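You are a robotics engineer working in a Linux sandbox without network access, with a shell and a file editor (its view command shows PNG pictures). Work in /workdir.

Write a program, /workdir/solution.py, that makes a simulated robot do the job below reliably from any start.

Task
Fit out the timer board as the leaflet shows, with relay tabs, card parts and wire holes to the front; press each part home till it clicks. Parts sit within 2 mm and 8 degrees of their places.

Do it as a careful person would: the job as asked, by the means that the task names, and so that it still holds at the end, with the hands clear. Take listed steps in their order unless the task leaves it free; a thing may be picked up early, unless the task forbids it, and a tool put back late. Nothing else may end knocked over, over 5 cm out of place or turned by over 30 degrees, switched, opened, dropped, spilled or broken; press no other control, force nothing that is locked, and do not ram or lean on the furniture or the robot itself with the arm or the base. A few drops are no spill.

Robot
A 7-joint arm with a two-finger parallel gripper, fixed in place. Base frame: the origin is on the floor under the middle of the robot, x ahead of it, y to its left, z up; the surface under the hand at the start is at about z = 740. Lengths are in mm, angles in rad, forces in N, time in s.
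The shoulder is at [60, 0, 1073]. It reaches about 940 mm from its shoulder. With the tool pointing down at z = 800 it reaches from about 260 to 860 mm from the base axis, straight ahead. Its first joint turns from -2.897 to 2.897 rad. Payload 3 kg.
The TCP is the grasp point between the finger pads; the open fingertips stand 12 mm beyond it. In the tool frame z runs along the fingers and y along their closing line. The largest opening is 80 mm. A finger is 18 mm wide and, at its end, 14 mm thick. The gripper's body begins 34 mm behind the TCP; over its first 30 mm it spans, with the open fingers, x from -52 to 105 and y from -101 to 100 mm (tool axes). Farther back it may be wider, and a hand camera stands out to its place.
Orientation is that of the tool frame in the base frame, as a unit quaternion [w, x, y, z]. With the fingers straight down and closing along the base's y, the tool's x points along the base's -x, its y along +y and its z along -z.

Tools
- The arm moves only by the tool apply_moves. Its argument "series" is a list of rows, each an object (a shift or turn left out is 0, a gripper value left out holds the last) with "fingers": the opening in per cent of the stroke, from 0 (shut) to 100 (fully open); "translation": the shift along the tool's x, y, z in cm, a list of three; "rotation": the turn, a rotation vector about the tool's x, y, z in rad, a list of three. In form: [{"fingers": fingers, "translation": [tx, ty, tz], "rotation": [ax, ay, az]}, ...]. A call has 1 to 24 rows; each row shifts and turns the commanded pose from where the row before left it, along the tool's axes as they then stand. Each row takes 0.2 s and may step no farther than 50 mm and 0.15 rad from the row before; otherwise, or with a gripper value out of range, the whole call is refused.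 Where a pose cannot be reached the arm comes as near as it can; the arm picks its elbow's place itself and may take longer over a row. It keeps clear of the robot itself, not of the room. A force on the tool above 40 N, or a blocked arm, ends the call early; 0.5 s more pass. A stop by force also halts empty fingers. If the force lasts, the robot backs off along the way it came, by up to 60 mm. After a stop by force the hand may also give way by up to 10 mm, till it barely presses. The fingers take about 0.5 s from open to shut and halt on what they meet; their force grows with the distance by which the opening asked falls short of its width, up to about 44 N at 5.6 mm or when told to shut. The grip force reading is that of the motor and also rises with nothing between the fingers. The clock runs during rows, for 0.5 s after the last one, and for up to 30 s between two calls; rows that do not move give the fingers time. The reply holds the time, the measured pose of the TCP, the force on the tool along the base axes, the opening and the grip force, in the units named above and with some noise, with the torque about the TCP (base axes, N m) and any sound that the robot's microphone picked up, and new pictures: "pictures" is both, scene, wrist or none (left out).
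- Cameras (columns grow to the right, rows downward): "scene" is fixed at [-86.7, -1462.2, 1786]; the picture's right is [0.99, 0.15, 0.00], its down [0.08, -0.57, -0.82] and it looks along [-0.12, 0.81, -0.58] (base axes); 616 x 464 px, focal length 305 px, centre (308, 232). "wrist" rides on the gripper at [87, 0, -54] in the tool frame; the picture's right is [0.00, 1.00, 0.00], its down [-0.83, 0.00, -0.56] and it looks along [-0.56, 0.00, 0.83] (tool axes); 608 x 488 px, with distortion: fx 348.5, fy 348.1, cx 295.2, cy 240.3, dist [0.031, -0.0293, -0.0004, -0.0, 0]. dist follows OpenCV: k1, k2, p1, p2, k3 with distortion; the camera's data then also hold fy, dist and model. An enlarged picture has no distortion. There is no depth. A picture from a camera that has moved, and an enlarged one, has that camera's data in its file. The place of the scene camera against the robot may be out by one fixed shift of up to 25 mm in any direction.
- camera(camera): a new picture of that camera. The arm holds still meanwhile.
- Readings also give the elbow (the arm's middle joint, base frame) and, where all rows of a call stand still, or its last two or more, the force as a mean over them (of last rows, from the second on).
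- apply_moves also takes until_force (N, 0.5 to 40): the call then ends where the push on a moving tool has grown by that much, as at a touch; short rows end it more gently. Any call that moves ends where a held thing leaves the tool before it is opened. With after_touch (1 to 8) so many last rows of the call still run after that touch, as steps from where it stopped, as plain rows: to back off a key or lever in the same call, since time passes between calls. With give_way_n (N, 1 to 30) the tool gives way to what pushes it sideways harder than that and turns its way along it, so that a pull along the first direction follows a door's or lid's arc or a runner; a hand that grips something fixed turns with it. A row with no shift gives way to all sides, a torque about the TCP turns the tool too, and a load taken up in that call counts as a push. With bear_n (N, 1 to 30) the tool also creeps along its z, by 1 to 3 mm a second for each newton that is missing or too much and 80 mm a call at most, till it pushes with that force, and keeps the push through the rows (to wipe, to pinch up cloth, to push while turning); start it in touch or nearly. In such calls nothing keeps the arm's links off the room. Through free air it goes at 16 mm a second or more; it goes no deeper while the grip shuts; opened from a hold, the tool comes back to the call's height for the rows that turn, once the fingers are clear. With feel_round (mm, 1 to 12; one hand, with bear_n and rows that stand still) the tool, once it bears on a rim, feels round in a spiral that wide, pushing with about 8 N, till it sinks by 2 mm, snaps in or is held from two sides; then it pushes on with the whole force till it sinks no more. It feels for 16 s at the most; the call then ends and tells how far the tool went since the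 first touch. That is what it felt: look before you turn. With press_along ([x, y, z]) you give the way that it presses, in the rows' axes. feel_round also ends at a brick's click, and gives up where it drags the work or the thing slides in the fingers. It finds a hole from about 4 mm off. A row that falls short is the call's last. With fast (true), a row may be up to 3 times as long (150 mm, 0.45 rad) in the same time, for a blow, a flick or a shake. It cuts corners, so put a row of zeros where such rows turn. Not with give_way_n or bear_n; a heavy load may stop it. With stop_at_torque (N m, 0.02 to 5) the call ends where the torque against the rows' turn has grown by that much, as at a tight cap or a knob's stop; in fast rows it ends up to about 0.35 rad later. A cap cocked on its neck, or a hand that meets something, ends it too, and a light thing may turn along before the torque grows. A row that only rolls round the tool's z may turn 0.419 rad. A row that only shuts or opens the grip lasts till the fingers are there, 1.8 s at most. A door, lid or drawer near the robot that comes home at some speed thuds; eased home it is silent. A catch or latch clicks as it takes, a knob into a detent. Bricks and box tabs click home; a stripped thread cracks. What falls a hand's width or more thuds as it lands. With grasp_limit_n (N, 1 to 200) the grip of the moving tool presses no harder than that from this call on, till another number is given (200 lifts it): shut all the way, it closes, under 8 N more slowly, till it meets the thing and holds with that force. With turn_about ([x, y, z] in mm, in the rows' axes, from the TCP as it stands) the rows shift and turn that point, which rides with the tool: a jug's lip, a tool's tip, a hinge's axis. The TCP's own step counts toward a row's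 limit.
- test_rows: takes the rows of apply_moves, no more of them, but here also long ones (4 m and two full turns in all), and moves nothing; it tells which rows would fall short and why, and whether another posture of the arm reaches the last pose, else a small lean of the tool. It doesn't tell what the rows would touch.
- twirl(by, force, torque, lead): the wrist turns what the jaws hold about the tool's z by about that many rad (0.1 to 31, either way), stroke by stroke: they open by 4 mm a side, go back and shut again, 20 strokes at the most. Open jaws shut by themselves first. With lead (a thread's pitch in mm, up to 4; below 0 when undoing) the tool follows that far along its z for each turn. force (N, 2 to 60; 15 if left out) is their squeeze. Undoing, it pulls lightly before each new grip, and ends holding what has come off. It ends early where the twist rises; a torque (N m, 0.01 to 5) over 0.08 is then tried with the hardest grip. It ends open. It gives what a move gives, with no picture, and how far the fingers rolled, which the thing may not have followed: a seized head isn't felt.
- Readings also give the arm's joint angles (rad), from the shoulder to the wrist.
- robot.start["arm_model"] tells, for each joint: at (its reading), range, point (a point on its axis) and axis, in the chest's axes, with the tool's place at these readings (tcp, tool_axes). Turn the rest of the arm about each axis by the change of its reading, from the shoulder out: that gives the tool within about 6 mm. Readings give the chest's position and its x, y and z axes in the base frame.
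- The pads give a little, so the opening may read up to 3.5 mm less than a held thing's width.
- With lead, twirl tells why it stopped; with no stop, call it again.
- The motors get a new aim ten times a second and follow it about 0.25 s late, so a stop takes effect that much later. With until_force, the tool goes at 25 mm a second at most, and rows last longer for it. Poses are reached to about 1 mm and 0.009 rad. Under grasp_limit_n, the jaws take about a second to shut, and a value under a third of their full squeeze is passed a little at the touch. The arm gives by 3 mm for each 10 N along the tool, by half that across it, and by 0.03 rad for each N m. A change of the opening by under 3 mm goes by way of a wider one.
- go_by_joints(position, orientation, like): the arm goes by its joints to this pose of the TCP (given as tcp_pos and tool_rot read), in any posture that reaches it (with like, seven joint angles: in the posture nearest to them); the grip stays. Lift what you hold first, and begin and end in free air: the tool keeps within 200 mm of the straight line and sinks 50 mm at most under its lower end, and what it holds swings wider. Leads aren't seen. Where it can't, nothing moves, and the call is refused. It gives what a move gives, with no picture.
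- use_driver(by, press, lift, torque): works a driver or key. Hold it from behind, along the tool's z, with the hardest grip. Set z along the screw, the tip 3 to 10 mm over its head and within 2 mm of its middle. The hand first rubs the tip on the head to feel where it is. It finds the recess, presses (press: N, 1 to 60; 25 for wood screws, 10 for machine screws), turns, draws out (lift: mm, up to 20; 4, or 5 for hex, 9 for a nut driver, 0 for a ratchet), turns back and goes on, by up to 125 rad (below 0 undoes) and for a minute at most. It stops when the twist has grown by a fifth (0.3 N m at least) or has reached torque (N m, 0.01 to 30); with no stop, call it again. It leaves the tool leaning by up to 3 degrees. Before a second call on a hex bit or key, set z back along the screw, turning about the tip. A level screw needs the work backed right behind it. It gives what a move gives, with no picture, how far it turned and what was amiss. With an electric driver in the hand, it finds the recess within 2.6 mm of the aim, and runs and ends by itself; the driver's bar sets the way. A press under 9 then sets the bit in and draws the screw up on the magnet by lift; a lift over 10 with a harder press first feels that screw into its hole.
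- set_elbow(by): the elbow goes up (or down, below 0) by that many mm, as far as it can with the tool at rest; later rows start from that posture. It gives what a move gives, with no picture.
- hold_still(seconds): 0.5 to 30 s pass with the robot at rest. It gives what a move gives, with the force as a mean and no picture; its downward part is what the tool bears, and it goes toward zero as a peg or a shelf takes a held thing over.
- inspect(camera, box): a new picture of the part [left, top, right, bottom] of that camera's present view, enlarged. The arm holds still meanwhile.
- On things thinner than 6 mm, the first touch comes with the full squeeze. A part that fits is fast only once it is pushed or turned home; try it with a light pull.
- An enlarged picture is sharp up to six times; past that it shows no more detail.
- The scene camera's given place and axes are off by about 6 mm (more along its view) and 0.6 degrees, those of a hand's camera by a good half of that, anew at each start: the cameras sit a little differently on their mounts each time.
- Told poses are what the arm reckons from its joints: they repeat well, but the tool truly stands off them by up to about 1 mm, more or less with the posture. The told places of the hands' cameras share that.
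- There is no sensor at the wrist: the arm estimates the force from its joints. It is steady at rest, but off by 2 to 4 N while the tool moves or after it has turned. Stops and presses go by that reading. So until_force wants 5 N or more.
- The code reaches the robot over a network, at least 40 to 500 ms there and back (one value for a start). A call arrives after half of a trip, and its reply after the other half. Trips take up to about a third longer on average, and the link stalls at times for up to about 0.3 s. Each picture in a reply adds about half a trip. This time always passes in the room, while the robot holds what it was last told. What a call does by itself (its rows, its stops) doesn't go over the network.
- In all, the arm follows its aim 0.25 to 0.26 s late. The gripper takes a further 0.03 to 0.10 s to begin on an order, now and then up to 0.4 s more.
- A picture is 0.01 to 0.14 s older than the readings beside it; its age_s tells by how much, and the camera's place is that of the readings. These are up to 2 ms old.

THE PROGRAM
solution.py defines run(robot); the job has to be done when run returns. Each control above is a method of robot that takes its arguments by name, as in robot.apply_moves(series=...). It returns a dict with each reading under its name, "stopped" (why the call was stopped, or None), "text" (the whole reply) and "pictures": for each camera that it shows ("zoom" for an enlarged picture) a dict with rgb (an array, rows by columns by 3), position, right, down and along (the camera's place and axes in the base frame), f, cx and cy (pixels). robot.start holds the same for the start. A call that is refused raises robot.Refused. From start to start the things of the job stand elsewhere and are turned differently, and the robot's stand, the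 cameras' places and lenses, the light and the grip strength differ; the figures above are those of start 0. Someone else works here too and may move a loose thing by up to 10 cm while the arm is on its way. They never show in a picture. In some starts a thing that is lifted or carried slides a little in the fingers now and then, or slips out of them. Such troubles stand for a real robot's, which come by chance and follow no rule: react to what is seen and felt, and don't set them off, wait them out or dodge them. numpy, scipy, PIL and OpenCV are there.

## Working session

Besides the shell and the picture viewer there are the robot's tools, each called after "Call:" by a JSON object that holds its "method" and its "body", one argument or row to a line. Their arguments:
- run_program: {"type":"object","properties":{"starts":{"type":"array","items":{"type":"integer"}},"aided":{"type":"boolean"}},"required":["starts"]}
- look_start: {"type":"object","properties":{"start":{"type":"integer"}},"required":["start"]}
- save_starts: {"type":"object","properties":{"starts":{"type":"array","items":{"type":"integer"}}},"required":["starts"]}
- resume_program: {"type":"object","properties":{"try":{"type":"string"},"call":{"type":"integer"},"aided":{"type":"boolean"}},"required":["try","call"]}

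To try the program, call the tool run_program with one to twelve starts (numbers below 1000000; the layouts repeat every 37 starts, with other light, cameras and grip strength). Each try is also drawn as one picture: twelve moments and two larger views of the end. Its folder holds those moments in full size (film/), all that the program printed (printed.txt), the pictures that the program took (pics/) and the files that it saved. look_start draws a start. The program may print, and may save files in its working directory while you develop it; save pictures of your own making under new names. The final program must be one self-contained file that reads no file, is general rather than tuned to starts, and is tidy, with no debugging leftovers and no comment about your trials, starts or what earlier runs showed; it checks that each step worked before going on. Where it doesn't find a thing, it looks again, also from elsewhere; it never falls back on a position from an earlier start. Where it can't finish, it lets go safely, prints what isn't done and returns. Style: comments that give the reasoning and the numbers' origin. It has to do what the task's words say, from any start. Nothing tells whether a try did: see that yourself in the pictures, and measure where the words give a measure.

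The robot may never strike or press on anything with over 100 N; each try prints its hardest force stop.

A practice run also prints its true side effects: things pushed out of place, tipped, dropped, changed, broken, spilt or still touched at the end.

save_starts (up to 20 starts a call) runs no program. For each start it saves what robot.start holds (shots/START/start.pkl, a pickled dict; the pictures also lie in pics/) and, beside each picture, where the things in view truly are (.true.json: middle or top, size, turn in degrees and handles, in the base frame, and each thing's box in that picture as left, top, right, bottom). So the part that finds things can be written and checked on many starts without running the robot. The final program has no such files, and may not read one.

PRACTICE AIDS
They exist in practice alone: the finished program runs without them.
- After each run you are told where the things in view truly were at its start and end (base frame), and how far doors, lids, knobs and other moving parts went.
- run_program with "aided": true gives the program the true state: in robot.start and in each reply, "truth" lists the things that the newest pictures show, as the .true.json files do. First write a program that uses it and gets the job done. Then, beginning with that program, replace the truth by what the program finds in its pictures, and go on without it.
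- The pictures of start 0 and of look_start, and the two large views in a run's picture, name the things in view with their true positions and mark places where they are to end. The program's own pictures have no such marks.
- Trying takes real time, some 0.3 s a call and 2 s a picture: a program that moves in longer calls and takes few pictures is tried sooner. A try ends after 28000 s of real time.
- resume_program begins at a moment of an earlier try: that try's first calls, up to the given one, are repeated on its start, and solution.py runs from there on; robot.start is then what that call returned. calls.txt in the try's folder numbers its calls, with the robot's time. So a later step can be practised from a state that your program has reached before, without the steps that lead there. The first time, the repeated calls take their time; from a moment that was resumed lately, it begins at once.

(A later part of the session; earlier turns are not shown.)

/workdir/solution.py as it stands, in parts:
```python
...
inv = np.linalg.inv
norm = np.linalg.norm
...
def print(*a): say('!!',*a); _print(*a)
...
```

```bash
cd /workdir && cat build dev/rec.py dev/trace.py dev/load.py dev/calls.py dev/pics.py dev/sub.py; cat runs/012_start1/trace.txt
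```

```text
#!/bin/bash
cd /workdir
if [ "$1" = final ]; then cat src/*.py > solution.py; else cat src/*.py dev/rec.py dev/trace.py > solution.py; fi
python3 -m py_compile solution.py
import pickle as _pickle, time as _time
class Recorder:
    def __init__(s,robot): s._r=robot; s.start=robot.start; s.Refused=robot.Refused; s.log=[('start',{},s._pack(robot.start))]; s.tag=None
    def _pack(s,r):
        r=dict(r); r['pictures']={k:{**p,'rgb':cv2.imencode('.jpg',np.ascontiguousarray(p['rgb']),[cv2.IMWRITE_JPEG_QUALITY,97,cv2.IMWRITE_JPEG_SAMPLING_FACTOR,cv2.IMWRITE_JPEG_SAMPLING_FACTOR_444])[1]} for k,p in (r.get('pictures') or {}).items() if k!='scene'}
        r['tag']=getattr(s,'__dict__').get('tag'); return r
    def __getattr__(s,n):
        def f(**k):
            r=getattr(s._r,n)(**k); s.log.append((n,k,s._pack(r))); return r
        return f
    def save(s): _pickle.dump(s.log,open('log.pkl','wb'))


np.set_printoptions(suppress=True,linewidth=170,precision=1)
_T=[]; _R=[None]
def say(*a):
    _T.append(f"[{len(_R[0].log)-1}] "+' '.join(str(x) for x in a)); open('trace.txt','a').write(_T[-1]+'\n')
def _wrap(cls,name,tag=None,after=None):
    f=getattr(cls,name) if cls else globals()[name]
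    def g(*a,**k):
        old=_R[0].tag
        if tag: _R[0].tag=tag(*a,**k) if callable(tag) else tag
        t=_time.process_time()
        try: r=f(*a,**k)
        finally: _R[0].tag=old
        if after: after(r,_time.process_time()-t,*a,**k)
        return r
    if cls: setattr(cls,name,g)
    else: globals()[name]=g
_S=[None]
def _b(F): return carry(inv(_S[0].board),F)
def _d(F): G=inv(_S[0].board)@F; return f"{G[:3,3]} yaw {np.degrees(heading_of(G)):.0f} tilt {np.degrees(angle_between(G[:3,2],Z)):.0f}"
def _t(F): G=inv(_S[0].board)@F; h,l=heading_and_lean(F); return f"h {np.degrees(wrap(h-heading_of(_S[0].board))):.0f} lean {np.degrees(norm(l)):.0f}"
_wrap(Scene,'__init__',after=lambda r,t,s,a:_S.__setitem__(0,s))
_wrap(Scene,'get_bearings','cal',after=lambda r,t,s:say('bearings',s.board[:3,3],'leaflet',_d(s.leaflet),'parts',len(s.parts),'missing',[k.name for k in KINDS if s.missing(k)],f'cpu {t:.0f}'))
def _dump(r,t,s): _pickle.dump(dict(board=s.board,leaflet=s.leaflet,parts=[(p.kind.name,p.frame) for p in s.parts],camera=s.arm.camera.__dict__),open('scene.pkl','wb'))
_wrap(Scene,'get_bearings',after=_dump)
_wrap(Scene,'survey','survey')
_last=[0]
_wrap(Scene,'recognise',after=lambda r,t,*a:_last.__setitem__(0,_last[0]+[round(float(r[0]),2)]))
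def _ex(s,spot,kinds): _last[0]=[]; return 'examine '+kinds[0].name
_wrap(Scene,'examine',_ex,after=lambda r,t,s,spot,kinds:say('examine',kinds[0].hue or kinds[0].name,_last[0],(r.kind.name+' '+_d(r.frame)) if r else f'NOTHING at {_b(spot)}'))
_wrap(Job,'next_move',after=lambda r,t,*a:say('MOVE',r.part.kind.name,f'own {r.grip.cost:.1f}','final' if r.final else 'to '+_d(r.end),'w',r.grip.width,r.grip.tool[:3,3],'pick',_t(r.start@r.grip.tool),'put',_t(r.end@r.grip.tool),f'cpu {t:.0f}') if r else say('NO MOVE'))
_fits=[]
_wrap(None,'fit',after=lambda r,t,*a,**k:_fits.append(r))
_wrap(Job,'pick',lambda s,m:'pick '+m.part.kind.name,after=lambda r,t,s,m:say('  picked',f'share {_fits[-1][1]:.2f}',_fits[-1][0][:3],'gap',s.arm.gap,'q',np.array(s.arm.reply['joint angles'])))
_h=[0]; _H={}
def _ih(s,w): _h[0]=s.scene.in_hand; return 'hand '+s.scene.held.kind.name
_wrap(Job,'see_in_hand',after=lambda r,t,s,w:_H.__setitem__(len(_R[0].log)-1,(s.scene.held.kind.name,s.scene.in_hand)))
_wrap(Job,'see_in_hand',_ih,after=lambda r,t,s,w:say('  in hand',[round(float(f[1]),2) for f in _fits[-4:]],carry(s.scene.in_hand,s.scene.held.kind.middle)-carry(_h[0],s.scene.held.kind.middle),np.degrees(turn_vector(s.scene.in_hand@inv(_h[0])))))
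def _ph(r,t,s,g,w):
    L=_R[0].log; j=[i for i in range(len(L)-8,len(L)) if L[i][1].get('until_force') in(9,21,30)]
    say('  HOME board',f'{_fits[-1][1]:.2f}',_fits[-1][0][:3],'pushes',len(j),f'dz {L[j[-1]][2]["tcp_pos"][2]-(g@inv(s.scene.in_hand))[2,3]:.1f}' if j else '',s.arm.sounds)
_wrap(Job,'press_home','press',after=_ph)
_fp=Job.fit_part
def _fit_part(s,steps):
    try: _fp(s,steps)
    except Trouble as e: print('GAVE UP',e)
Job.fit_part=_fit_part
_print=print
def print(*a): say('!!',*a); _print(*a)
_run=run
def run(robot):
    _R[0]=robot=Recorder(robot); t=_time.process_time()
    try: _run(robot)
    finally:
        import resource; say('cpu',round(_time.process_time()-t),'MB',resource.getrusage(0).ru_maxrss//1000); robot.save(); _pickle.dump(_H,open('hands.pkl','wb')); open('trace.txt','w').write('\n'.join(_T)+'\n')
import pickle,json,time,glob,sys
for _f in sorted(glob.glob('src/[1-9]*.py')): exec(compile(open(_f).read(),_f,'exec'))
np.set_printoptions(suppress=True,linewidth=170,precision=3)
def load(run):
    L=pickle.load(open(f'runs/{run}/log.pkl','rb'))
    for n,k,r in L:
        for p in r['pictures'].values(): p['rgb']=cv2.imdecode(p['rgb'],1)
    return L
class FakeRobot:
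    def __init__(s,L): s.start=L[0][2]
def shots_of(L,cam=None):
    a=Arm(FakeRobot(L))
    if cam: a.camera=cam
    out=[]
    for n,k,r in L:
        a.take(r)
        if r['pictures']: a.shot.tag=r['tag']; a.shot.truth=r.get('truth'); out.append(a.shot)
    return a,out
def montage(ims,out,cols=4,w=400,flip=True):
    T=[]
    for im in ims:
        lab=None
        if isinstance(im,tuple): im,lab=im
        im=np.uint8(np.clip(im,0,255))
        im=cv2.resize(im[::-1,::-1,::-1] if flip else im[...,::-1],(w,int(w*488/608)),interpolation=cv2.INTER_AREA)
        if lab: cv2.putText(im,lab,(4,16),0,0.5,(0,255,255),1)
        T.append(im)
    while len(T)%cols: T.append(T[0]*0)
    cv2.imwrite(out,np.vstack([np.hstack(T[i:i+cols]) for i in range(0,len(T),cols)]),[1,90])
def draw(shot,solids,im=None,col=(255,0,255),blockers=()):
    im=np.uint8(shot.rgb.clip(0,255)) if im is None else im
    p,n,t=outline_points(shot,solids,shot.fingers()+list(blockers),4)
    for u in shot.project(p): cv2.circle(im,tuple(np.int32(u*8)),6,col,-1,cv2.LINE_AA,3)
    return im
import os
def calibrated(run):
    """shots, board with a cached calibration"""
    L=load(run); a,S=shots_of(L); f=f'runs/{run}/cal.pkl'
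    sv=[x for x in S if x.tag=='survey'][:3]
    if os.path.exists(f): a.camera.__dict__,board=pickle.load(open(f,'rb'))
    else:
        sh=sv[1]; c=sh.on_level(sh.centre,740); az=np.arctan2(c[1],c[0])-np.pi/2
        _,board=match_board(sh,c,500,2.5,az+np.radians(np.arange(-45,46,3)))
        measure_colour_cast(a.camera,sv,board)
        board=calibrate(a.camera,sv+[x for x in S if x.tag=='cal'],board); pickle.dump((a.camera.__dict__,board),open(f,'wb'))
    return a,S,board
def scene_of(run):
    """scene (no parts) and shots of a traced run"""
    L=load(run); a,S=shots_of(L); f=f'runs/{run}/cal.pkl'
    sv=[x for x in S if x.tag=='survey'][:3]
    if os.path.exists(f): a.camera.__dict__,board,lf=pickle.load(open(f,'rb'))
    else:
        sh=sv[1]; c=sh.on_level(sh.centre,740); az=np.arctan2(c[1],c[0])-np.pi/2
        _,board=match_board(sh,c,500,2.5,az+np.radians(np.arange(-45,46,3)))
        measure_colour_cast(a.camera,sv,board)
        board=calibrate(a.camera,sv+[x for x in S if x.tag=='cal'],board); lf=find_leaflet(sv,board); pickle.dump((a.camera.__dict__,board,lf),open(f,'wb'))
    sc=Scene.__new__(Scene); sc.arm=a; sc.parts=[]; sc.held=None; sc.mishaps=[]; sc.board=board; sc.leaflet=lf
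    return sc,S,L
def run_scene(run):
    """scene as dumped by a traced run, with all its shots (by call number)"""
    L=load(run); d=pickle.load(open(f'runs/{run}/scene.pkl','rb')); a=Arm(FakeRobot(L)); a.camera.__dict__=d['camera']; S={}
    for i,(n,k,r) in enumerate(L):
        a.take(r)
        if r['pictures']: a.shot.tag=r['tag']; S[i]=a.shot
    sc=Scene.__new__(Scene); sc.arm=a; sc.held=None; sc.mishaps=[]; sc.board=d['board']; sc.leaflet=d['leaflet']
    sc.parts=[Part([k for k in KINDS if k.name==n][0],F) for n,F in d['parts']]
    return sc,S,L
exec(open('dev/load.py').read())
run,a,b=sys.argv[1],int(sys.argv[2]),int(sys.argv[3])
L=pickle.load(open(f'runs/{run}/log.pkl','rb')); B=pickle.load(open(f'runs/{run}/scene.pkl','rb'))['board']
np.set_printoptions(precision=1)
for i in range(a,min(b+1,len(L))):
    n,k,r=L[i]
    if 'tcp_pos' not in r or n in('inspect','camera'): print(i,n,r['tag']); continue
    print(i,n[:5],len(k.get('series',[])),{x:y for x,y in k.items() if x not in('series','pictures')} or '',carry(inv(B),r['tcp_pos']),'F',np.array(r['force'])@B[:3,:3],'gap',r['finger_gap'],r.get('heard') or '',(r['stopped'] or '')[:70])
exec(open('dev/load.py').read())
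run=sys.argv[1]; L=pickle.load(open(f'runs/{run}/log.pkl','rb')); ims=[]
want=[]
for a in sys.argv[2:]:
    if '-' in a: x,y=map(int,a.split('-')); want+=range(x,y+1)
    else: want.append(int(a))
for i in want:
    for p in L[i][2]['pictures'].values(): ims.append((cv2.imdecode(p['rgb'],1),f"{i} {L[i][2]['tag']}"))
montage(ims,'/tmp/m.jpg',cols=min(4 if len(ims)>6 else 3,len(ims)),w=400 if len(ims)>6 else 520)
def sub(p,*pairs):
    p='/workdir/src/'+p; s=open(p).read()
    for a,b in pairs:
        if isinstance(a,tuple):
            i=s.index(a[0]); j=s.index(a[1],i) if a[1] else len(s); s=s[:i]+b+s[j:]
        else:
            assert a in s,a
            s=s.replace(a,b)
    open(p,'w').write(s)
[13] examine red [0.71] red display card [-234.7   -3.     5.7] yaw -0 tilt 4
[17] examine orange [0.96] push pin [ -64.2 -136.2    1.1] yaw -169 tilt 1
[21] examine orange [0.85] push pin [32.8 14.3 10.1] yaw -167 tilt 6
[27] examine yellow [0.55, 0.81] yellow relay [-110.5 -111.8    0.6] yaw -75 tilt 0
[31] examine lime [0.7] short terminal block [ -10.1 -170.9    0.2] yaw 80 tilt 1
[35] examine blue [0.9] blue relay [-186.2 -149.7    0.6] yaw 113 tilt 1
[40] examine purple [0.68] purple logic card [-234.8   46.8    5.8] yaw 0 tilt 3
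[44] examine lime [0.75] long terminal block [141.2  78.7   0.7] yaw -91 tilt 1
[49] examine lime [0.77] medium terminal block [152.8 -67.2   0.7] yaw 140 tilt 1
[53] examine blue [0.63] blue relay [ 50.1 -96.2   0.6] yaw -39 tilt 0
[68] examine red [0.32, 0.52, 0.6] dish with a ball [ 334.3 -103.1   -0. ] yaw 87 tilt 1
[72] examine fuse [0.97] fuse [232.1  11.5  11.5] yaw -180 tilt 0
[76] examine fuse [0.99] fuse [232.2  49.8  12. ] yaw 180 tilt 0
[80] examine heat sink [0.92] heat sink [ 132.3 -139.7    0.7] yaw 95 tilt 0
[80] bearings [535.8 462.9 740.8] leaflet [-10.5 143.    0. ] yaw -0 tilt 0 parts 14 missing [] cpu 30
[80] MOVE heat sink own 0.0 final w 36 [ 0.  0. 20.] pick h 95 lean 0 put h -180 lean 0 cpu 2
[90]   picked share 0.82 [-0.2  0.5 -0.4] gap 35.5 q [ 0.6  0.5 -0.1  2.2  0.1  0.4 -0.4]
[92]   in hand [0.66, 0.7, 0.66, 0.53] [ 0.3  0.2 -0.2] [-0.2  0.3 -0.1]
[100]   HOME board 0.70 [ 0.  -0.3  0.4] pushes 1 dz 0.6 
[100] MOVE push pin own 0.6 final w 13 [-4.1  0.  25.9] pick h 72 lean 9 put h 0 lean 10 cpu 1
[119] examine orange [0.9] push pin [33.3 14.5  8.9] yaw 62 tilt 1
[119] !! push pin: it didn't come up with the hand
[119] MOVE push pin own 0.6 final w 13 [-2.5  0.  26.5] pick h 77 lean 1 put h 0 lean 0 cpu 3
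[137] examine orange [0.92] push pin [33.5 13.9  9.3] yaw -110 tilt 1
[137] !! push pin: it didn't come up with the hand
[140] MOVE push pin own 0.4 final w 13 [ 0.   0.  26.5] pick h -110 lean 1 put h 0 lean 0 cpu 0
[157] examine orange [0.7] push pin [32.5 11.   8.6] yaw -80 tilt 5
[157] !! push pin: it didn't come up with the hand
[157] MOVE push pin own 0.4 final w 13 [ 0.   0.  26.5] pick h -110 lean 5 put h 0 lean 0 cpu 1
[174] examine orange [0.85] push pin [34.1 10.3  9. ] yaw 137 tilt 9
[174] !! push pin: it didn't come up with the hand
[178] MOVE push pin own 0.6 final w 13 [ 3.3  0.  26.2] pick h -88 lean 6 put h -180 lean 5 cpu 3
[199] examine orange [0.76] push pin [32.3 10.8  8.1] yaw 174 tilt 1
[199] !! push pin: it didn't come up with the hand
[199] MOVE push pin own 0.4 final w 13 [ 0.   0.  26.5] pick h 84 lean 1 put h 0 lean 0 cpu 1
[218] examine orange [1.0] push pin [31.4 10.7  9.1] yaw -55 tilt 1
[218] !! push pin: it didn't come up with the hand
[230] examine lime [0.0] NOTHING at [-42.7  57.3  22. ]
[230] MOVE push pin own 0.4 final w 13 [ 0.   0.  26.5] pick h 80 lean 1 put h 0 lean 0 cpu 1
[246] examine orange [0.98] push pin [31.  10.1  9.1] yaw -62 tilt 0
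[246] !! push pin: it didn't come up with the hand
[246] !! GAVE UP the push pin couldn't be found, taken or pressed home
[246] MOVE push pin own 0.4 final w 13 [ 1.6  0.  26.4] pick h -92 lean 10 put h 0 lean 10 cpu 0
[265] examine orange [0.8] push pin [30.9  8.   9.7] yaw -145 tilt 5
[265] !! push pin: it didn't come up with the hand
[265] MOVE push pin own 0.6 final w 13 [-0.9  0.  27.5] pick h 95 lean 5 put h -180 lean 5 cpu 2
[281] examine orange [0.96] push pin [30.6  8.7  8.7] yaw 176 tilt 1
[281] !! push pin: it didn't come up with the hand
[284] MOVE push pin own 0.6 final w 13 [-2.5  0.  26.5] pick h -109 lean 1 put h -180 lean 0 cpu 2
[305] examine orange [0.81] push pin [31.5  5.9  8.8] yaw -105 tilt 3
[305] !! push pin: it didn't come up with the hand
[305] MOVE push pin own 0.6 final w 13 [-0.8  0.  26.8] pick h -90 lean 7 put h -180 lean 10 cpu 2
[324] examine orange [0.88] push pin [31.   5.7  9.5] yaw -144 tilt 4
[324] !! push pin: it didn't come up with the hand
[327] MOVE push pin own 0.6 final w 13 [-1.7  0.  26.7] pick h -84 lean 5 put h -180 lean 5 cpu 6
[348] examine orange [0.68] push pin [30.4  6.2  8.9] yaw -16 tilt 4
[348] !! push pin: it didn't come up with the hand
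[348] MOVE push pin own 0.7 final w 13 [ 2.1  0.  27.4] pick h 89 lean 5 put h 0 lean 5 cpu 6
[362] examine orange [0.98] push pin [31.   5.6  9.6] yaw 178 tilt 0
[362] !! push pin: it didn't come up with the hand
[374] examine lime [0.0] NOTHING at [-42.4  56.4  22. ]
[374] MOVE push pin own 0.9 to [-257.   -65.1   11.2] yaw 180 tilt 0 w 13 [-0.3  0.  26.4] pick h -92 lean 30 put h -180 lean 30 cpu 6
[395] examine orange [0.83] push pin [30.7  4.2  9.6] yaw -146 tilt 5
[395] !! push pin: it didn't come up with the hand
[395] !! GAVE UP the push pin couldn't be found, taken or pressed home
[395] MOVE red display card own 0.0 final w 1.6 [ 0.  0. 48.] pick h 180 lean 4 put h -180 lean 0 cpu 0
[407]   picked share 0.75 [ 0.4 -0.3 -0. ] gap 1.0 q [ 1.2  0.8 -0.1  1.7  0.   0.7 -1.3]
[409]   in hand [0.66, 0.66, 0.65, 0.64] [-0.2  0.2 -0.3] [ 0.1 -0.1  0. ]
[416]   HOME board 0.85 [ 0.2 -0.3  0.5] pushes 1 dz 0.3 snap
[416] MOVE purple logic card own 0.0 final w 1.6 [ 0.  0. 48.] pick h -180 lean 3 put h -180 lean 0 cpu 0
[422]   picked share 0.69 [ 0.  -0.3 -0. ] gap 1.0 q [ 1.1  0.9 -0.1  1.4  0.1  0.8 -1.3]
[424]   in hand [0.62, 0.51, 0.6, 0.62] [-0.   0.2 -0. ] [0.1 0.2 0. ]
[430]   HOME board 0.79 [-0.  -0.1  0.3] pushes 1 dz 0.6 snap
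[430] MOVE fuse own 0.0 final w 9.8 [ 0.   0.  11.2] pick h 0 lean 0 put h -180 lean 0 cpu 0
[438]   picked share 0.92 [0.1 1.6 0.2] gap 9.0 q [ 0.9  1.  -0.6  1.4  0.7  0.9  0.9]
[442]   in hand [0.87, 0.87, 0.84, 0.66] [ 0.5  0.2 -0.3] [-0.  -0.2  0. ]
[451]   HOME board 0.64 [ 0.1 -0.2  0.3] pushes 1 dz 1.4 snap
[451] MOVE fuse own 0.0 final w 9.8 [ 0.   0.  11.2] pick h 180 lean 0 put h -180 lean 0 cpu 0
[457]   picked share 0.96 [ 0.6 -1.   0.1] gap 9.0 q [ 0.2  1.1  0.3  1.2 -0.4  0.9 -1.7]
[459]   in hand [0.84, 0.84, 0.84, 0.75] [ 0.3  0.3 -0.1] [-0.  -0.3  0.1]
[468]   HOME board 0.76 [-0.1 -0.3  0. ] pushes 1 dz 1.4 snap
[468] MOVE blue relay own 0.0 final w 28 [ 0.  0. 35.] pick h 141 lean 0 put h -180 lean 0 cpu 0
[479]   picked share 0.88 [ 0.8 -0.5 -0. ] gap 27.2 q [ 0.4  0.6  0.3  2.1 -0.3  0.5 -0.8]
[481]   in hand [0.81, 0.81, 0.77, 0.59] [0.2 0.3 0. ] [-0.2 -0.1 -0.1]
[491]   HOME board 0.53 [ 0.3 -0.8  0.3] pushes 2 dz 0.7 snap
[491] MOVE yellow relay own 0.0 final w 28 [ 0.  0. 35.] pick h -75 lean 0 put h 0 lean 0 cpu 0
[500]   picked share 0.96 [ 0.9  0.2 -0.2] gap 27.2 q [ 0.2  0.7  0.7  2.1 -0.8  0.7 -2.7]
[504]   in hand [0.71, 0.71, 0.52, 0.68] [ 0.2  0.1 -0.3] [ 0.2 -0.2  0.1]
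[512]   HOME board 0.76 [-0.1  0.4  0.6] pushes 1 dz 0.8 snap
[512] MOVE blue relay own 0.0 final w 28 [ 0.  0. 35.] pick h -67 lean 1 put h -180 lean 0 cpu 0
[519]   picked share 0.93 [ 0.6  0.7 -0. ] gap 27.2 q [ 0.6  0.6  0.5  2.2 -0.5  0.5 -2.8]
[521]   in hand [0.43, 0.89, 0.86, 0.63] [0.6 0.3 2.1] [-0.2  0.3 -0.2]
[530]   HOME board 0.70 [ 0.1 -0.3  0.2] pushes 1 dz 1.4 snap
[530] MOVE short terminal block own 0.1 final w 13 [ 0.   0.  23.5] pick h -100 lean 1 put h -180 lean 0 cpu 0
[536]   picked share 0.78 [ 0.9  0.1 -0. ] gap 12.0 q [ 0.4  0.5  0.4  2.4 -0.4  0.4 -2.7]
[538]   in hand [0.66, 0.66, 0.57, 0.61] [-0.1  0.2 -0.3] [ 0.  -0.1 -0. ]
[547]   HOME board 0.78 [ 0.5 -0.3  0.2] pushes 1 dz 0.5 snap
[547] MOVE medium terminal block own 0.1 final w 13 [ 0.   0.  23.5] pick h 140 lean 1 put h 0 lean 0 cpu 0
[555]   picked share 0.83 [ 0.  -0.2 -0.1] gap 12.0 q [ 0.5  0.7  0.   1.9  0.   0.6 -1.1]
[558]   in hand [0.57, 0.57, 0.58, 0.58] [ 0.1  0.2 -0.1] [0.3 0.1 0.1]
[567]   HOME board 0.68 [-0.3  0.3  0.5] pushes 1 dz 0.7 snap
[567] MOVE long terminal block own 0.4 final w 13 [ 0.  0. 25.] pick h 89 lean 1 put h -180 lean 0 cpu 0
[579]   picked share 0.80 [-0.   0.2 -0. ] gap 12.0 q [ 0.7  1.1 -0.1  1.2  0.2  0.9 -0.3]
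[581]   in hand [0.42, 0.62, 0.63, 0.35] [-0.6  0.2  4. ] [ 0.  -0.2 -0. ]
[590]   HOME board 0.71 [ 0.3 -0.4  0.1] pushes 1 dz 0.1 snap
[591] !! All parts are fitted.
[591] cpu 102 MB 156
```

```bash
cd /workdir && ./py dev/calls.py 012_start1 100 160; ./py dev/pics.py 012_start1 18-21 101-119
```

```text
100 apply 4  [69.3 43.  77.7] F [-0.6  1.6  0.5] gap 42.5  
101 apply 21  [33.4 11.3 66. ] F [-1.1  1.1  0.8] gap 18.5  
102 inspect pick push pin
103 apply 1  [33.9 11.4 56.7] F [-0.8  0.2  2.2] gap 18.5  
104 apply 1  [33.4 11.5 55.5] F [-0.1  0.3  3. ] gap 18.5  
105 apply 1  [32.4 11.3 55.4] F [-0.4  0.5  2.3] gap 18.5  
106 apply 1  [33.5 11.3 56.6] F [-0.3 -0.6  0.9] gap 18.5  
107 apply 8 {'until_force': 8} [33.8 11.4 35.8] F [-0.3  0.4  2.2] gap 18.5  
108 apply 1  [32.6 11.3 36.2] F [-0.1  0.8  1. ] gap 18.5  
109 apply 1  [32.7 11.3 36.2] F [0.5 1.2 0.8] gap 18.5  
110 apply 1  [33.6 11.6 36.2] F [-1.1  1.   0.9] gap 18.5  
111 apply 1  [33.5 10.9 35.7] F [0.8 0.4 1.5] gap 18.5  
112 apply 1  [32.4 10.6 36.2] F [-3.   0.3  1.1] gap 11.5  
113 apply 6 {'until_force': 25} [32.9  9.6 36.7] F [-1.3 -1.4  0.1] gap 11.5  stopped in row 6: the force on the tool changed by as much as was aske
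114 apply 1  [32.6 10.8 37.9] F [-0.1  0.3 -0.2] gap 19.5  
115 apply 4  [32.7 10.5 67.5] F [-1.2  1.2  0.5] gap 19.5  
116 apply 6  [ 26.   -3.7 145. ] F [-0.6  0.6 -1.1] gap 19.5  
117 inspect examine push pin
118 apply 13  [ 46.5   0.3 144.7] F [-0.1 -0.2  0.3] gap 19.5  
119 inspect examine push pin
120 apply 14  [33.1 12.6 65.2] F [ 0.4  1.7 -0.2] gap 19.5  
121 inspect pick push pin
122 apply 1  [32.8 13.2 55.3] F [-0.2 -0.2  0.9] gap 19.5  
123 apply 1  [32.3 13.  55.2] F [0.4 1.4 0.2] gap 19.5  
124 apply 1  [32.4 12.9 55. ] F [ 0.4  1.3 -0.1] gap 19.5  
125 apply 8 {'until_force': 8} [32.5 13.  33.7] F [ 0.3 -1.6  0.3] gap 19.5  
126 apply 1  [32.5 13.2 34.9] F [ 0.1  0.6 -0.6] gap 19.5  
127 apply 1  [32.5 13.1 34.7] F [-0.7  0.6 -0.9] gap 19.5  
128 apply 1  [32.5 13.2 34.8] F [-0.5  0.4 -0.3] gap 19.5  
129 apply 1  [33.7 11.9 35.1] F [0.5 0.4 0.6] gap 19.5  
130 apply 1  [32.6 12.3 35.1] F [-1.6  1.3  0.4] gap 11.8  
131 apply 6 {'until_force': 25} [33.  10.9 35.6] F [-1.6 -1.8 -1.4] gap 11.8  stopped in row 6: the force on the tool changed by as much as was aske
132 apply 1  [33.1 12.8 36.5] F [-1.1 -1.6 -1.5] gap 18.8  
133 apply 4  [33.3 12.  65.8] F [-0.5  0.1 -1. ] gap 18.8  
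134 apply 6  [ 26.1  -3.  143.2] F [-2.3 -0.1  0.6] gap 18.8  
135 inspect examine push pin
136 apply 13  [ 47.4   1.4 143.3] F [-0.2 -0.9 -0.4] gap 18.8  
137 inspect examine push pin
138 apply 12  [-270.2  -21.6  334.2] F [-0.9 -0.6  0.8] gap 18.8  
139 apply 9  [ -0.1 -21.8 333.2] F [-0.8 -1.8  0.6] gap 18.8  
140 apply 10  [270.2 -94.1 315.6] F [-2.  -0.6 -0.3] gap 18.8  
141 apply 24  [ 33.6  14.5 305. ] F [-1.2 -2.9 -0.9] gap 18.8  
142 apply 8  [33.3 13.5 66.1] F [-1.8 -0.1  0.7] gap 18.8  
143 inspect pick push pin
144 apply 1  [34.8 15.9 56.2] F [-0.8 -2.1 -0.6] gap 18.8  
145 apply 1  [34.7 15.4 55.6] F [-0.7 -1.3 -0.4] gap 18.8  
146 apply 1  [33.3 15.1 55.5] F [-0.4 -0.4 -0.8] gap 18.8  
147 apply 1  [34.7 15.2 55.6] F [-0.7 -0.  -2.3] gap 18.8  
148 apply 8 {'until_force': 8} [34.7 15.  36. ] F [-1.3 -0.8  0.2] gap 18.8  
149 apply 1  [31.9 15.5 36.2] F [-4.8 -0.2  2.1] gap 11.5  
150 apply 6 {'until_force': 25} [31.6 14.  36.5] F [-3.3  1.3 -1.5] gap 11.5  stopped in row 5: the force on the tool changed by as much as was aske
151 apply 1  [34.7 15.4 37.1] F [ 0.8 -0.5 -1.7] gap 19.5  
152 apply 4  [34.7 15.  67.4] F [ 0.8  0.6 -1.6] gap 19.5  
153 apply 5  [ 39.4  32.6 143.8] F [-0.2  0.4 -2.2] gap 19.5  
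154 inspect examine push pin
155 apply 24  [ 41.3  15.9 144.4] F [ 1.8  0.4 -0.5] gap 19.5  
156 apply 20  [ 44.1   2.1 144.1] F [0.4 0.1 0.1] gap 19.5  
157 inspect examine push pin
158 apply 24  [ 37.8   8.9 142.8] F [-0.1  0.2 -0.1] gap 19.5  
159 apply 23  [31.5 14.1 65.5] F [ 0.5  0.9 -1.7] gap 19.5  
160 inspect pick push pin
```

View /tmp/m.jpg

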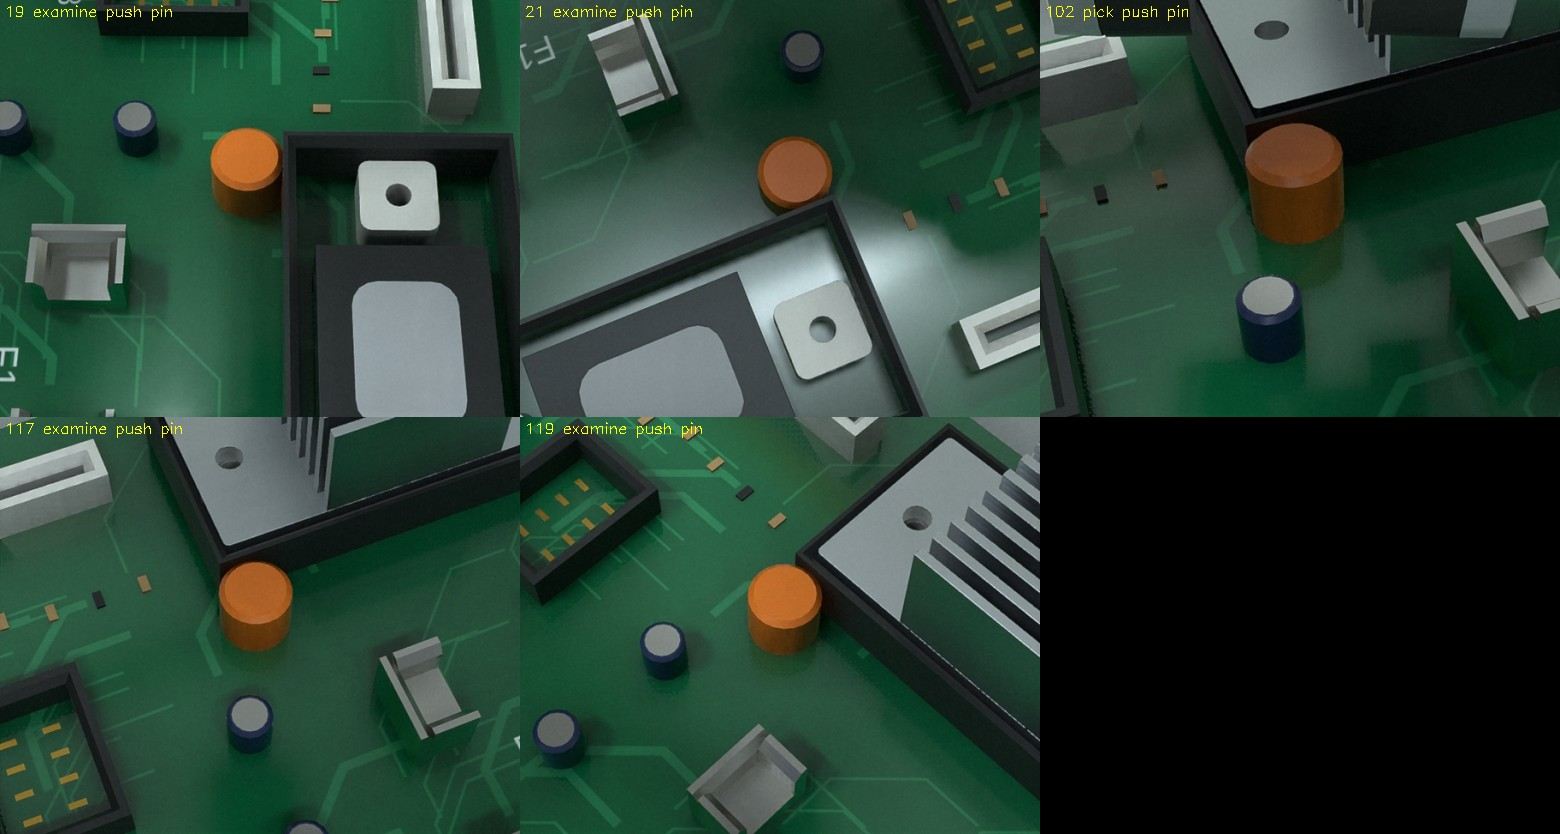

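```bash
cd /workdir && head -5 runs/012_start1/calls.txt; sed -n 128,134p runs/012_start1/calls.txt | cut -c1-250; cat > dev/exp3.py <<'EOF'
import numpy as np, cv2
np.set_printoptions(suppress=True,precision=1)
def run(robot):
    print(list(robot.start.keys()))
    p0=np.array(robot.start['tcp_pos'])
    def rep(tag,r): print(tag,np.array(r['tcp_pos'])-p0,np.array(r.get('mean force',r['force'])),np.array(r['torque'])*1000,r['finger_gap'],r['grip_force'],r.get('heard'),r['stopped'])
    rep('start',robot.start)
    for k in range(12):
        r=robot.apply_moves(series=[{'translation':[0,0,-0.1]}]*2+[{}]*3,pictures='none')
        rep(2*k+2,r)
        if k%2==1: robot.inspect(camera='wrist',box=[220,150,380,280])
        if r['stopped'] or np.linalg.norm(r['force'])>36: break
    robot.inspect(camera='wrist',box=[220,150,380,280])
    for k in range(3): rep('hold',robot.hold_still(seconds=3))
    robot.inspect(camera='wrist',box=[220,150,380,280])
EOF
cp dev/exp3.py solution.py
```

```text
1 4.9 s apply_moves
2 7.6 s apply_moves
3 10.6 s apply_moves
4 16.4 s apply_moves
5 19.1 s apply_moves
128 279.1 s apply_moves
129 280.1 s apply_moves
130 281.2 s apply_moves
131 283.1 s apply_moves
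132 284.4 s apply_moves
133 285.9 s apply_moves
134 288.1 s apply_moves
```

Call:
{"method": "resume_program", "body": {
  "try": "012_start1",
  "call": 130
}}

```text
start 1: the program ran to its end; ended at 311 s after 18 calls; force stops 0; side effects: none; picture: runs/013_start1/film.png
truly, at the start (base frame, mm): finned heat sink middle [530.0, 273.0, 753.0], turned -130.0 degrees; orange push pin middle [570.0, 451.0, 760.0], turned 73.0 degrees; orange push pin middle [393.0, 414.0, 751.0], turned 47.0 degrees; red display card middle [364.0, 626.0, 770.0], turned -45.0 degrees; purple logic card middle [400.0, 662.0, 770.0], turned -45.0 degrees; cartridge fuse middle [735.0, 336.0, 756.0], turned -45.0 degrees; cartridge fuse middle [708.0, 309.0, 756.0], turned -45.0 degrees; blue relay middle [298.0, 491.0, 761.0], turned 68.0 degrees; yellow relay middle [378.0, 464.0, 761.0], turned -119.0 degrees; blue relay middle [503.0, 361.0, 761.0], turned -84.0 degrees; short terminal block middle [407.0, 352.0, 751.0], turned 35.0 degrees; medium terminal block middle [596.0, 309.0, 751.0], turned 95.0 degrees; long terminal block middle [691.0, 420.0, 751.0], turned -136.0 degrees
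truly, at the end (base frame, mm): finned heat sink middle [614.0, 445.0, 781.0], turned -45.0 degrees; orange push pin middle [568.0, 452.0, 760.0], turned 77.0 degrees; red display card middle [364.0, 626.0, 770.0], turned -45.0 degrees; blue relay middle [298.0, 491.0, 761.0], turned 68.0 degrees; yellow relay middle [378.0, 464.0, 761.0], turned -119.0 degrees; blue relay middle [503.0, 361.0, 761.0], turned -84.0 degrees; long terminal block middle [691.0, 420.0, 751.0], turned -136.0 degrees; leaflet middle [695.0, 641.0, 873.0], turned -45.0 degrees; red trackball ball middle [699.0, 155.0, 764.0], turned 30.0 degrees; small white dish middle [699.0, 155.0, 750.0], turned 30.0 degrees
['stopped', 'text', 'clock', 'tcp_pos', 'tool_rot', 'force', 'mean force', 'torque', 'finger_gap', 'grip_force', 'joint angles', 'elbow', "joints allow a turn about the tool's z of", 'chest position', 'chest axes', 'pictures', 'arm_model']
start [0. 0. 0.] [0.  1.4 0.4] [  0.  80. 190.] 11.8 35.8 None None
2 [-0.1 -0.1  0.1] [ 0.6  2.  -3.6] [110. 190. 150.] 11.8 35.8 None None
4 [-0.2 -1.1  0. ] [ 0.8  2.5 -8.4] [130.  80.  90.] 11.8 35.9 None None
6 [ 0.2 -0.7  0.1] [ -1.7  -2.4 -16.7] [ 30.  80. 100.] 11.8 35.8 None None
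8 [ 0.1 -0.7  0.1] [ -1.7  -0.9 -21.4] [-30.  40.  40.] 11.8 36.1 None None
10 [-0.2 -0.8  0.2] [ -0.1   1.  -25.3] [-20.  40.  10.] 11.8 36.4 None None
12 [-0.2 -0.8  1. ] [ -0.5  -0.5 -27.8] [ 10. 130.  30.] 11.8 36.3 None None
14 [-0.3 -0.6  3.3] [ -0.9  -1.6 -28.2] [ 110.   90. -140.] 11.2 35.4 None None
16 [-0.4 -0.8  5. ] [ -2.    0.3 -27.8] [ -20.  -10. -250.] 11.2 35.9 None None
18 [ 4.8  2.9 25.8] [-0.6 -0.1  1.7] [ 110. -170.   80.] 0.0 25.2 None stopped in row 4: the held thing left the tool; the commanded pose is now the measured one
hold [ 4.4  2.6 25. ] [-0.8 -0.7 -0.6] [ -80. -150.  100.] 0.0 25.6 None None
hold [ 4.4  2.6 25. ] [-0.9 -0.3 -0.6] [-30. -30.  80.] 0.0 25.2 None None
hold [ 4.4  2.6 25. ] [-0.5 -0.1 -0.3] [-70. -70. 130.] 0.0 25.8 None None
```

```bash
cd /workdir && ls runs/013_start1/pics; cat > /tmp/mm.py <<'EOF'
import sys,glob,cv2,numpy as np
run=sys.argv[1]; fs=sorted(glob.glob(f'/workdir/runs/{run}/pics/*.png')+glob.glob(f'/workdir/runs/{run}/pics/*.jpg'))
fs=[f for f in fs if 'scene' not in f]
if len(sys.argv)>2: fs=fs[-int(sys.argv[2]):]
T=[]
for f in fs:
    im=cv2.resize(cv2.imread(f)[::-1,::-1],(400,321),interpolation=cv2.INTER_AREA); cv2.putText(im,f.split('/')[-1],(4,16),0,0.5,(0,255,255),1); T.append(im)
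c=min(4,len(T))
while len(T)%c: T.append(T[0]*0)
cv2.imwrite('/tmp/m.jpg',np.vstack([np.hstack(T[i:i+c]) for i in range(0,len(T),c)]),[1,90])
EOF
cp /tmp/mm.py dev/mm.py; ./py dev/mm.py 013_start1
```

```text
164_zoom.json
164_zoom.png
167_zoom.json
167_zoom.png
170_zoom.json
170_zoom.png
173_zoom.json
173_zoom.png
175_zoom.json
175_zoom.png
180_zoom.json
180_zoom.png
```

View /tmp/m.jpg

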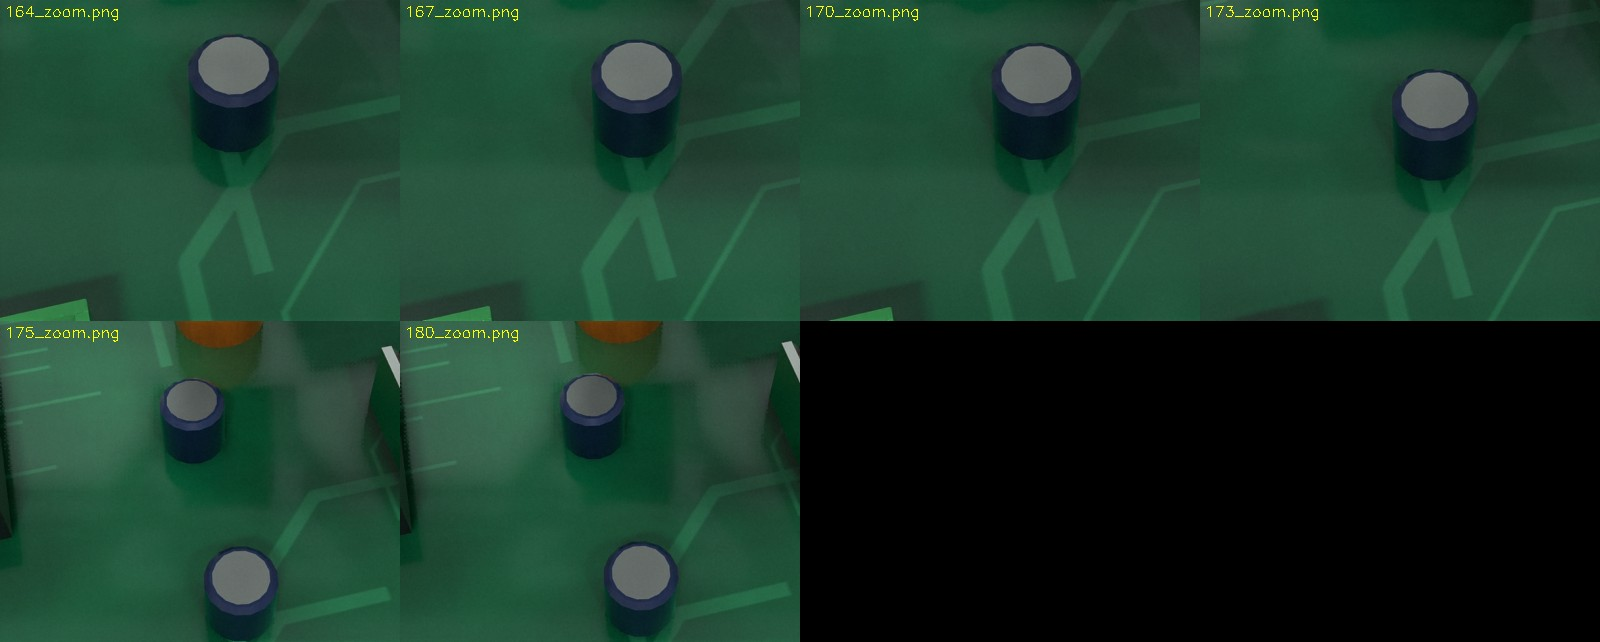

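```bash
cd /workdir && cat > dev/exp3.py <<'EOF'
import numpy as np, cv2
from scipy.spatial.transform import Rotation
np.set_printoptions(suppress=True,precision=1)
def run(robot):
    p0=np.array(robot.start['tcp_pos'])
    def R(r): w,*v=r['tool_rot']; return Rotation.from_quat([*v,w])
    R0=R(robot.start)
    def rep(tag,r): print(tag,'p',R0.inv().apply(np.array(r['tcp_pos'])-p0),'r',np.degrees((R0.inv()*R(r)).as_rotvec()),'F',R0.inv().apply(np.array(r.get('mean force',r['force']))),'T',np.round(R0.inv().apply(r['torque'])*100),r['finger_gap'],r['grip_force'],r.get('heard') or '',r['stopped'] or '')
    def pic(): robot.inspect(camera='wrist',box=[200,270,390,422])
    def mv(tag,t=(0,0,0),r=(0,0,0),n=2,**k):
        x=robot.apply_moves(series=[{'translation':list(np.array(t)/10/n),'rotation':list(np.array(r)/n)}]*n+[{}]*3,pictures='none',**k); rep(tag,x); return x
    pic()
    for k in range(8):
        r=mv('x',(3,0,0))
        if r['stopped'] or np.linalg.norm(r['force'])>25: break
    pic()
    for j in range(k+1): mv('-x',(-3,0,0))
    pic()
    for k in range(3): mv('twist',r=(0,0,0.15))
    for k in range(3): mv('twist',r=(0,0,-0.15))
    pic()
    for k in range(4): mv('pitch',r=(0,-0.1,0),turn_about=[0,0,15]); pic()
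    for k in range(4): mv('pitch',r=(0,0.1,0),turn_about=[0,0,15])
    pic()
EOF
cp dev/exp3.py solution.py
```

```text
(no output)
```

Call:
{"method": "resume_program", "body": {
  "try": "012_start1",
  "call": 130
}}

```text
start 1: the program ran to its end; ended at 328 s after 33 calls; force stops 0; side effects: tm pin0 is still touched; picture: runs/014_start1/film.png
truly, at the start (base frame, mm): finned heat sink middle [530.0, 273.0, 753.0], turned -130.0 degrees; orange push pin middle [570.0, 451.0, 760.0], turned 73.0 degrees; orange push pin middle [393.0, 414.0, 751.0], turned 47.0 degrees; red display card middle [364.0, 626.0, 770.0], turned -45.0 degrees; purple logic card middle [400.0, 662.0, 770.0], turned -45.0 degrees; cartridge fuse middle [735.0, 336.0, 756.0], turned -45.0 degrees; cartridge fuse middle [708.0, 309.0, 756.0], turned -45.0 degrees; blue relay middle [298.0, 491.0, 761.0], turned 68.0 degrees; yellow relay middle [378.0, 464.0, 761.0], turned -119.0 degrees; blue relay middle [503.0, 361.0, 761.0], turned -84.0 degrees; short terminal block middle [407.0, 352.0, 751.0], turned 35.0 degrees; medium terminal block middle [596.0, 309.0, 751.0], turned 95.0 degrees; long terminal block middle [691.0, 420.0, 751.0], turned -136.0 degrees
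truly, at the end (base frame, mm): finned heat sink middle [614.0, 445.0, 781.0], turned -45.0 degrees; orange push pin middle [569.0, 450.0, 760.0], turned 76.0 degrees; red display card middle [364.0, 626.0, 770.0], turned -45.0 degrees; blue relay middle [298.0, 491.0, 761.0], turned 68.0 degrees; yellow relay middle [378.0, 464.0, 761.0], turned -119.0 degrees; blue relay middle [503.0, 361.0, 761.0], turned -84.0 degrees; long terminal block middle [691.0, 420.0, 751.0], turned -136.0 degrees; leaflet middle [695.0, 641.0, 873.0], turned -45.0 degrees; red trackball ball middle [699.0, 155.0, 764.0], turned 30.0 degrees; small white dish middle [699.0, 155.0, 750.0], turned 30.0 degrees
x p [ 1.5 -0.7  0.2] r [-0.1 -0.1  0.1] F [-7.   2.1  0.4] T [  0. -14. -11.] 11.8 36.1  
x p [ 3.8 -1.  -0.1] r [-0.1 -0.1  0.1] F [-7.   1.5  1.8] T [ -7. -14.   2.] 11.8 35.9  
x p [ 4.2 -1.  -0.1] r [-0.1 -0.3 -0.3] F [-13.9   0.6   0.6] T [ -4.  -5. -30.] 11.8 35.9  
x p [ 4.4 -1.1  0. ] r [ 0.  -0.6 -0.7] F [-24.5   2.2   0.7] T [  3.  -7. -42.] 11.8 35.7  
x p [ 4.8 -0.9  0. ] r [ 0.  -0.9 -1.1] F [-33.2   4.4   3.8] T [  6. -22. -61.] 11.5 36.1  
-x p [ 4.7 -1.   0.1] r [-0.  -0.8 -0.7] F [-25.    1.4   1.8] T [ -0. -13. -48.] 11.8 35.9  
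-x p [ 4.4 -1.1  0.1] r [ 0.  -0.5 -0.3] F [-14.    1.3   0.3] T [  6. -15. -17.] 11.8 35.8  
-x p [ 4.2 -1.1  0.1] r [-0.1 -0.1 -0. ] F [-3.3  0.3  0.2] T [  4. -27.  10.] 11.8 35.6  
-x p [ 3.7 -0.9  0.2] r [-0.   0.1  0.1] F [ 3.1  0.2 -0.9] T [17. -7. 16.] 11.8 35.6  
-x p [ 1.3 -0.8  0.2] r [-0.1  0.3  0.1] F [ 9.2 -0.5 -1.4] T [18. -4.  5.] 11.8 36.4  
twist p [1.3 0.3 0.2] r [0.  0.4 8.5] F [ 6.   1.2 -1. ] T [ 18. -12.   2.] 11.5 36.0  
twist p [1.9 1.3 0.1] r [-0.4  0.3 17.1] F [ 7.2  4.1 -1.6] T [  5. -20. -13.] 11.8 36.2  
twist p [2.3 2.9 0.1] r [-0.4  0.3 25.5] F [ 9.6  3.6 -3. ] T [-6.  3.  4.] 11.8 35.9  
twist p [1.8 2.1 0.2] r [-0.3  0.4 17. ] F [ 6.6  3.8 -0.7] T [  9.  -0. -11.] 11.8 36.1  
twist p [ 1.1  1.3 -0. ] r [-0.   0.2  8.5] F [ 6.7  2.8 -1. ] T [ 15.  -7. -13.] 11.8 35.8  
twist p [0.2 0.3 0.1] r [ 0.  -0.1  0.1] F [ 3.5  1.3 -0.6] T [ 23. -17.  -1.] 11.8 36.6  
pitch p [ 1.2 -0.2  0.6] r [-0.3 -5.4  0.1] F [ 0.1  1.7 -0.8] T [13.  4.  2.] 11.8 36.3  
pitch p [ 2.7 -0.5  1.1] r [  0.1 -11.4  -0.1] F [-2.   1.8  0.6] T [  8. -11.   5.] 11.8 36.1  
pitch p [ 3.7 -0.8  1.3] r [  0.  -16.7  -0.1] F [-1.9  1.5  1.4] T [29. 18. 12.] 11.5 35.9  
pitch p [ 4.7 -0.8  0.9] r [  0.3 -22.3  -0.2] F [-2.8  1.1  0.2] T [14. 29.  6.] 11.5 35.9  
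pitch p [ 3.9 -0.6  0.7] r [  0.2 -17.3  -0.1] F [-0.1 -2.4  0.9] T [ -6. -21.  -3.] 11.5 36.0  
pitch p [ 2.9 -0.5  0.2] r [  0.  -11.7  -0.1] F [ 1.5  0.7 -0.4] T [  8. -22.  10.] 11.5 36.1  
pitch p [ 1.6 -0.4 -0. ] r [-0.2 -5.7 -0.1] F [ 1.4 -0.7 -0. ] T [ 10. -30.   9.] 11.5 36.1  
pitch p [ 0.4 -0.3 -0.6] r [ 0.   0.3 -0.1] F [ 5.9  1.6 -3.4] T [ 19. -22.  -6.] 11.8 36.1
```

```bash
cd /workdir && ./py dev/mm.py 014_start1
```

```text
(no output)
```

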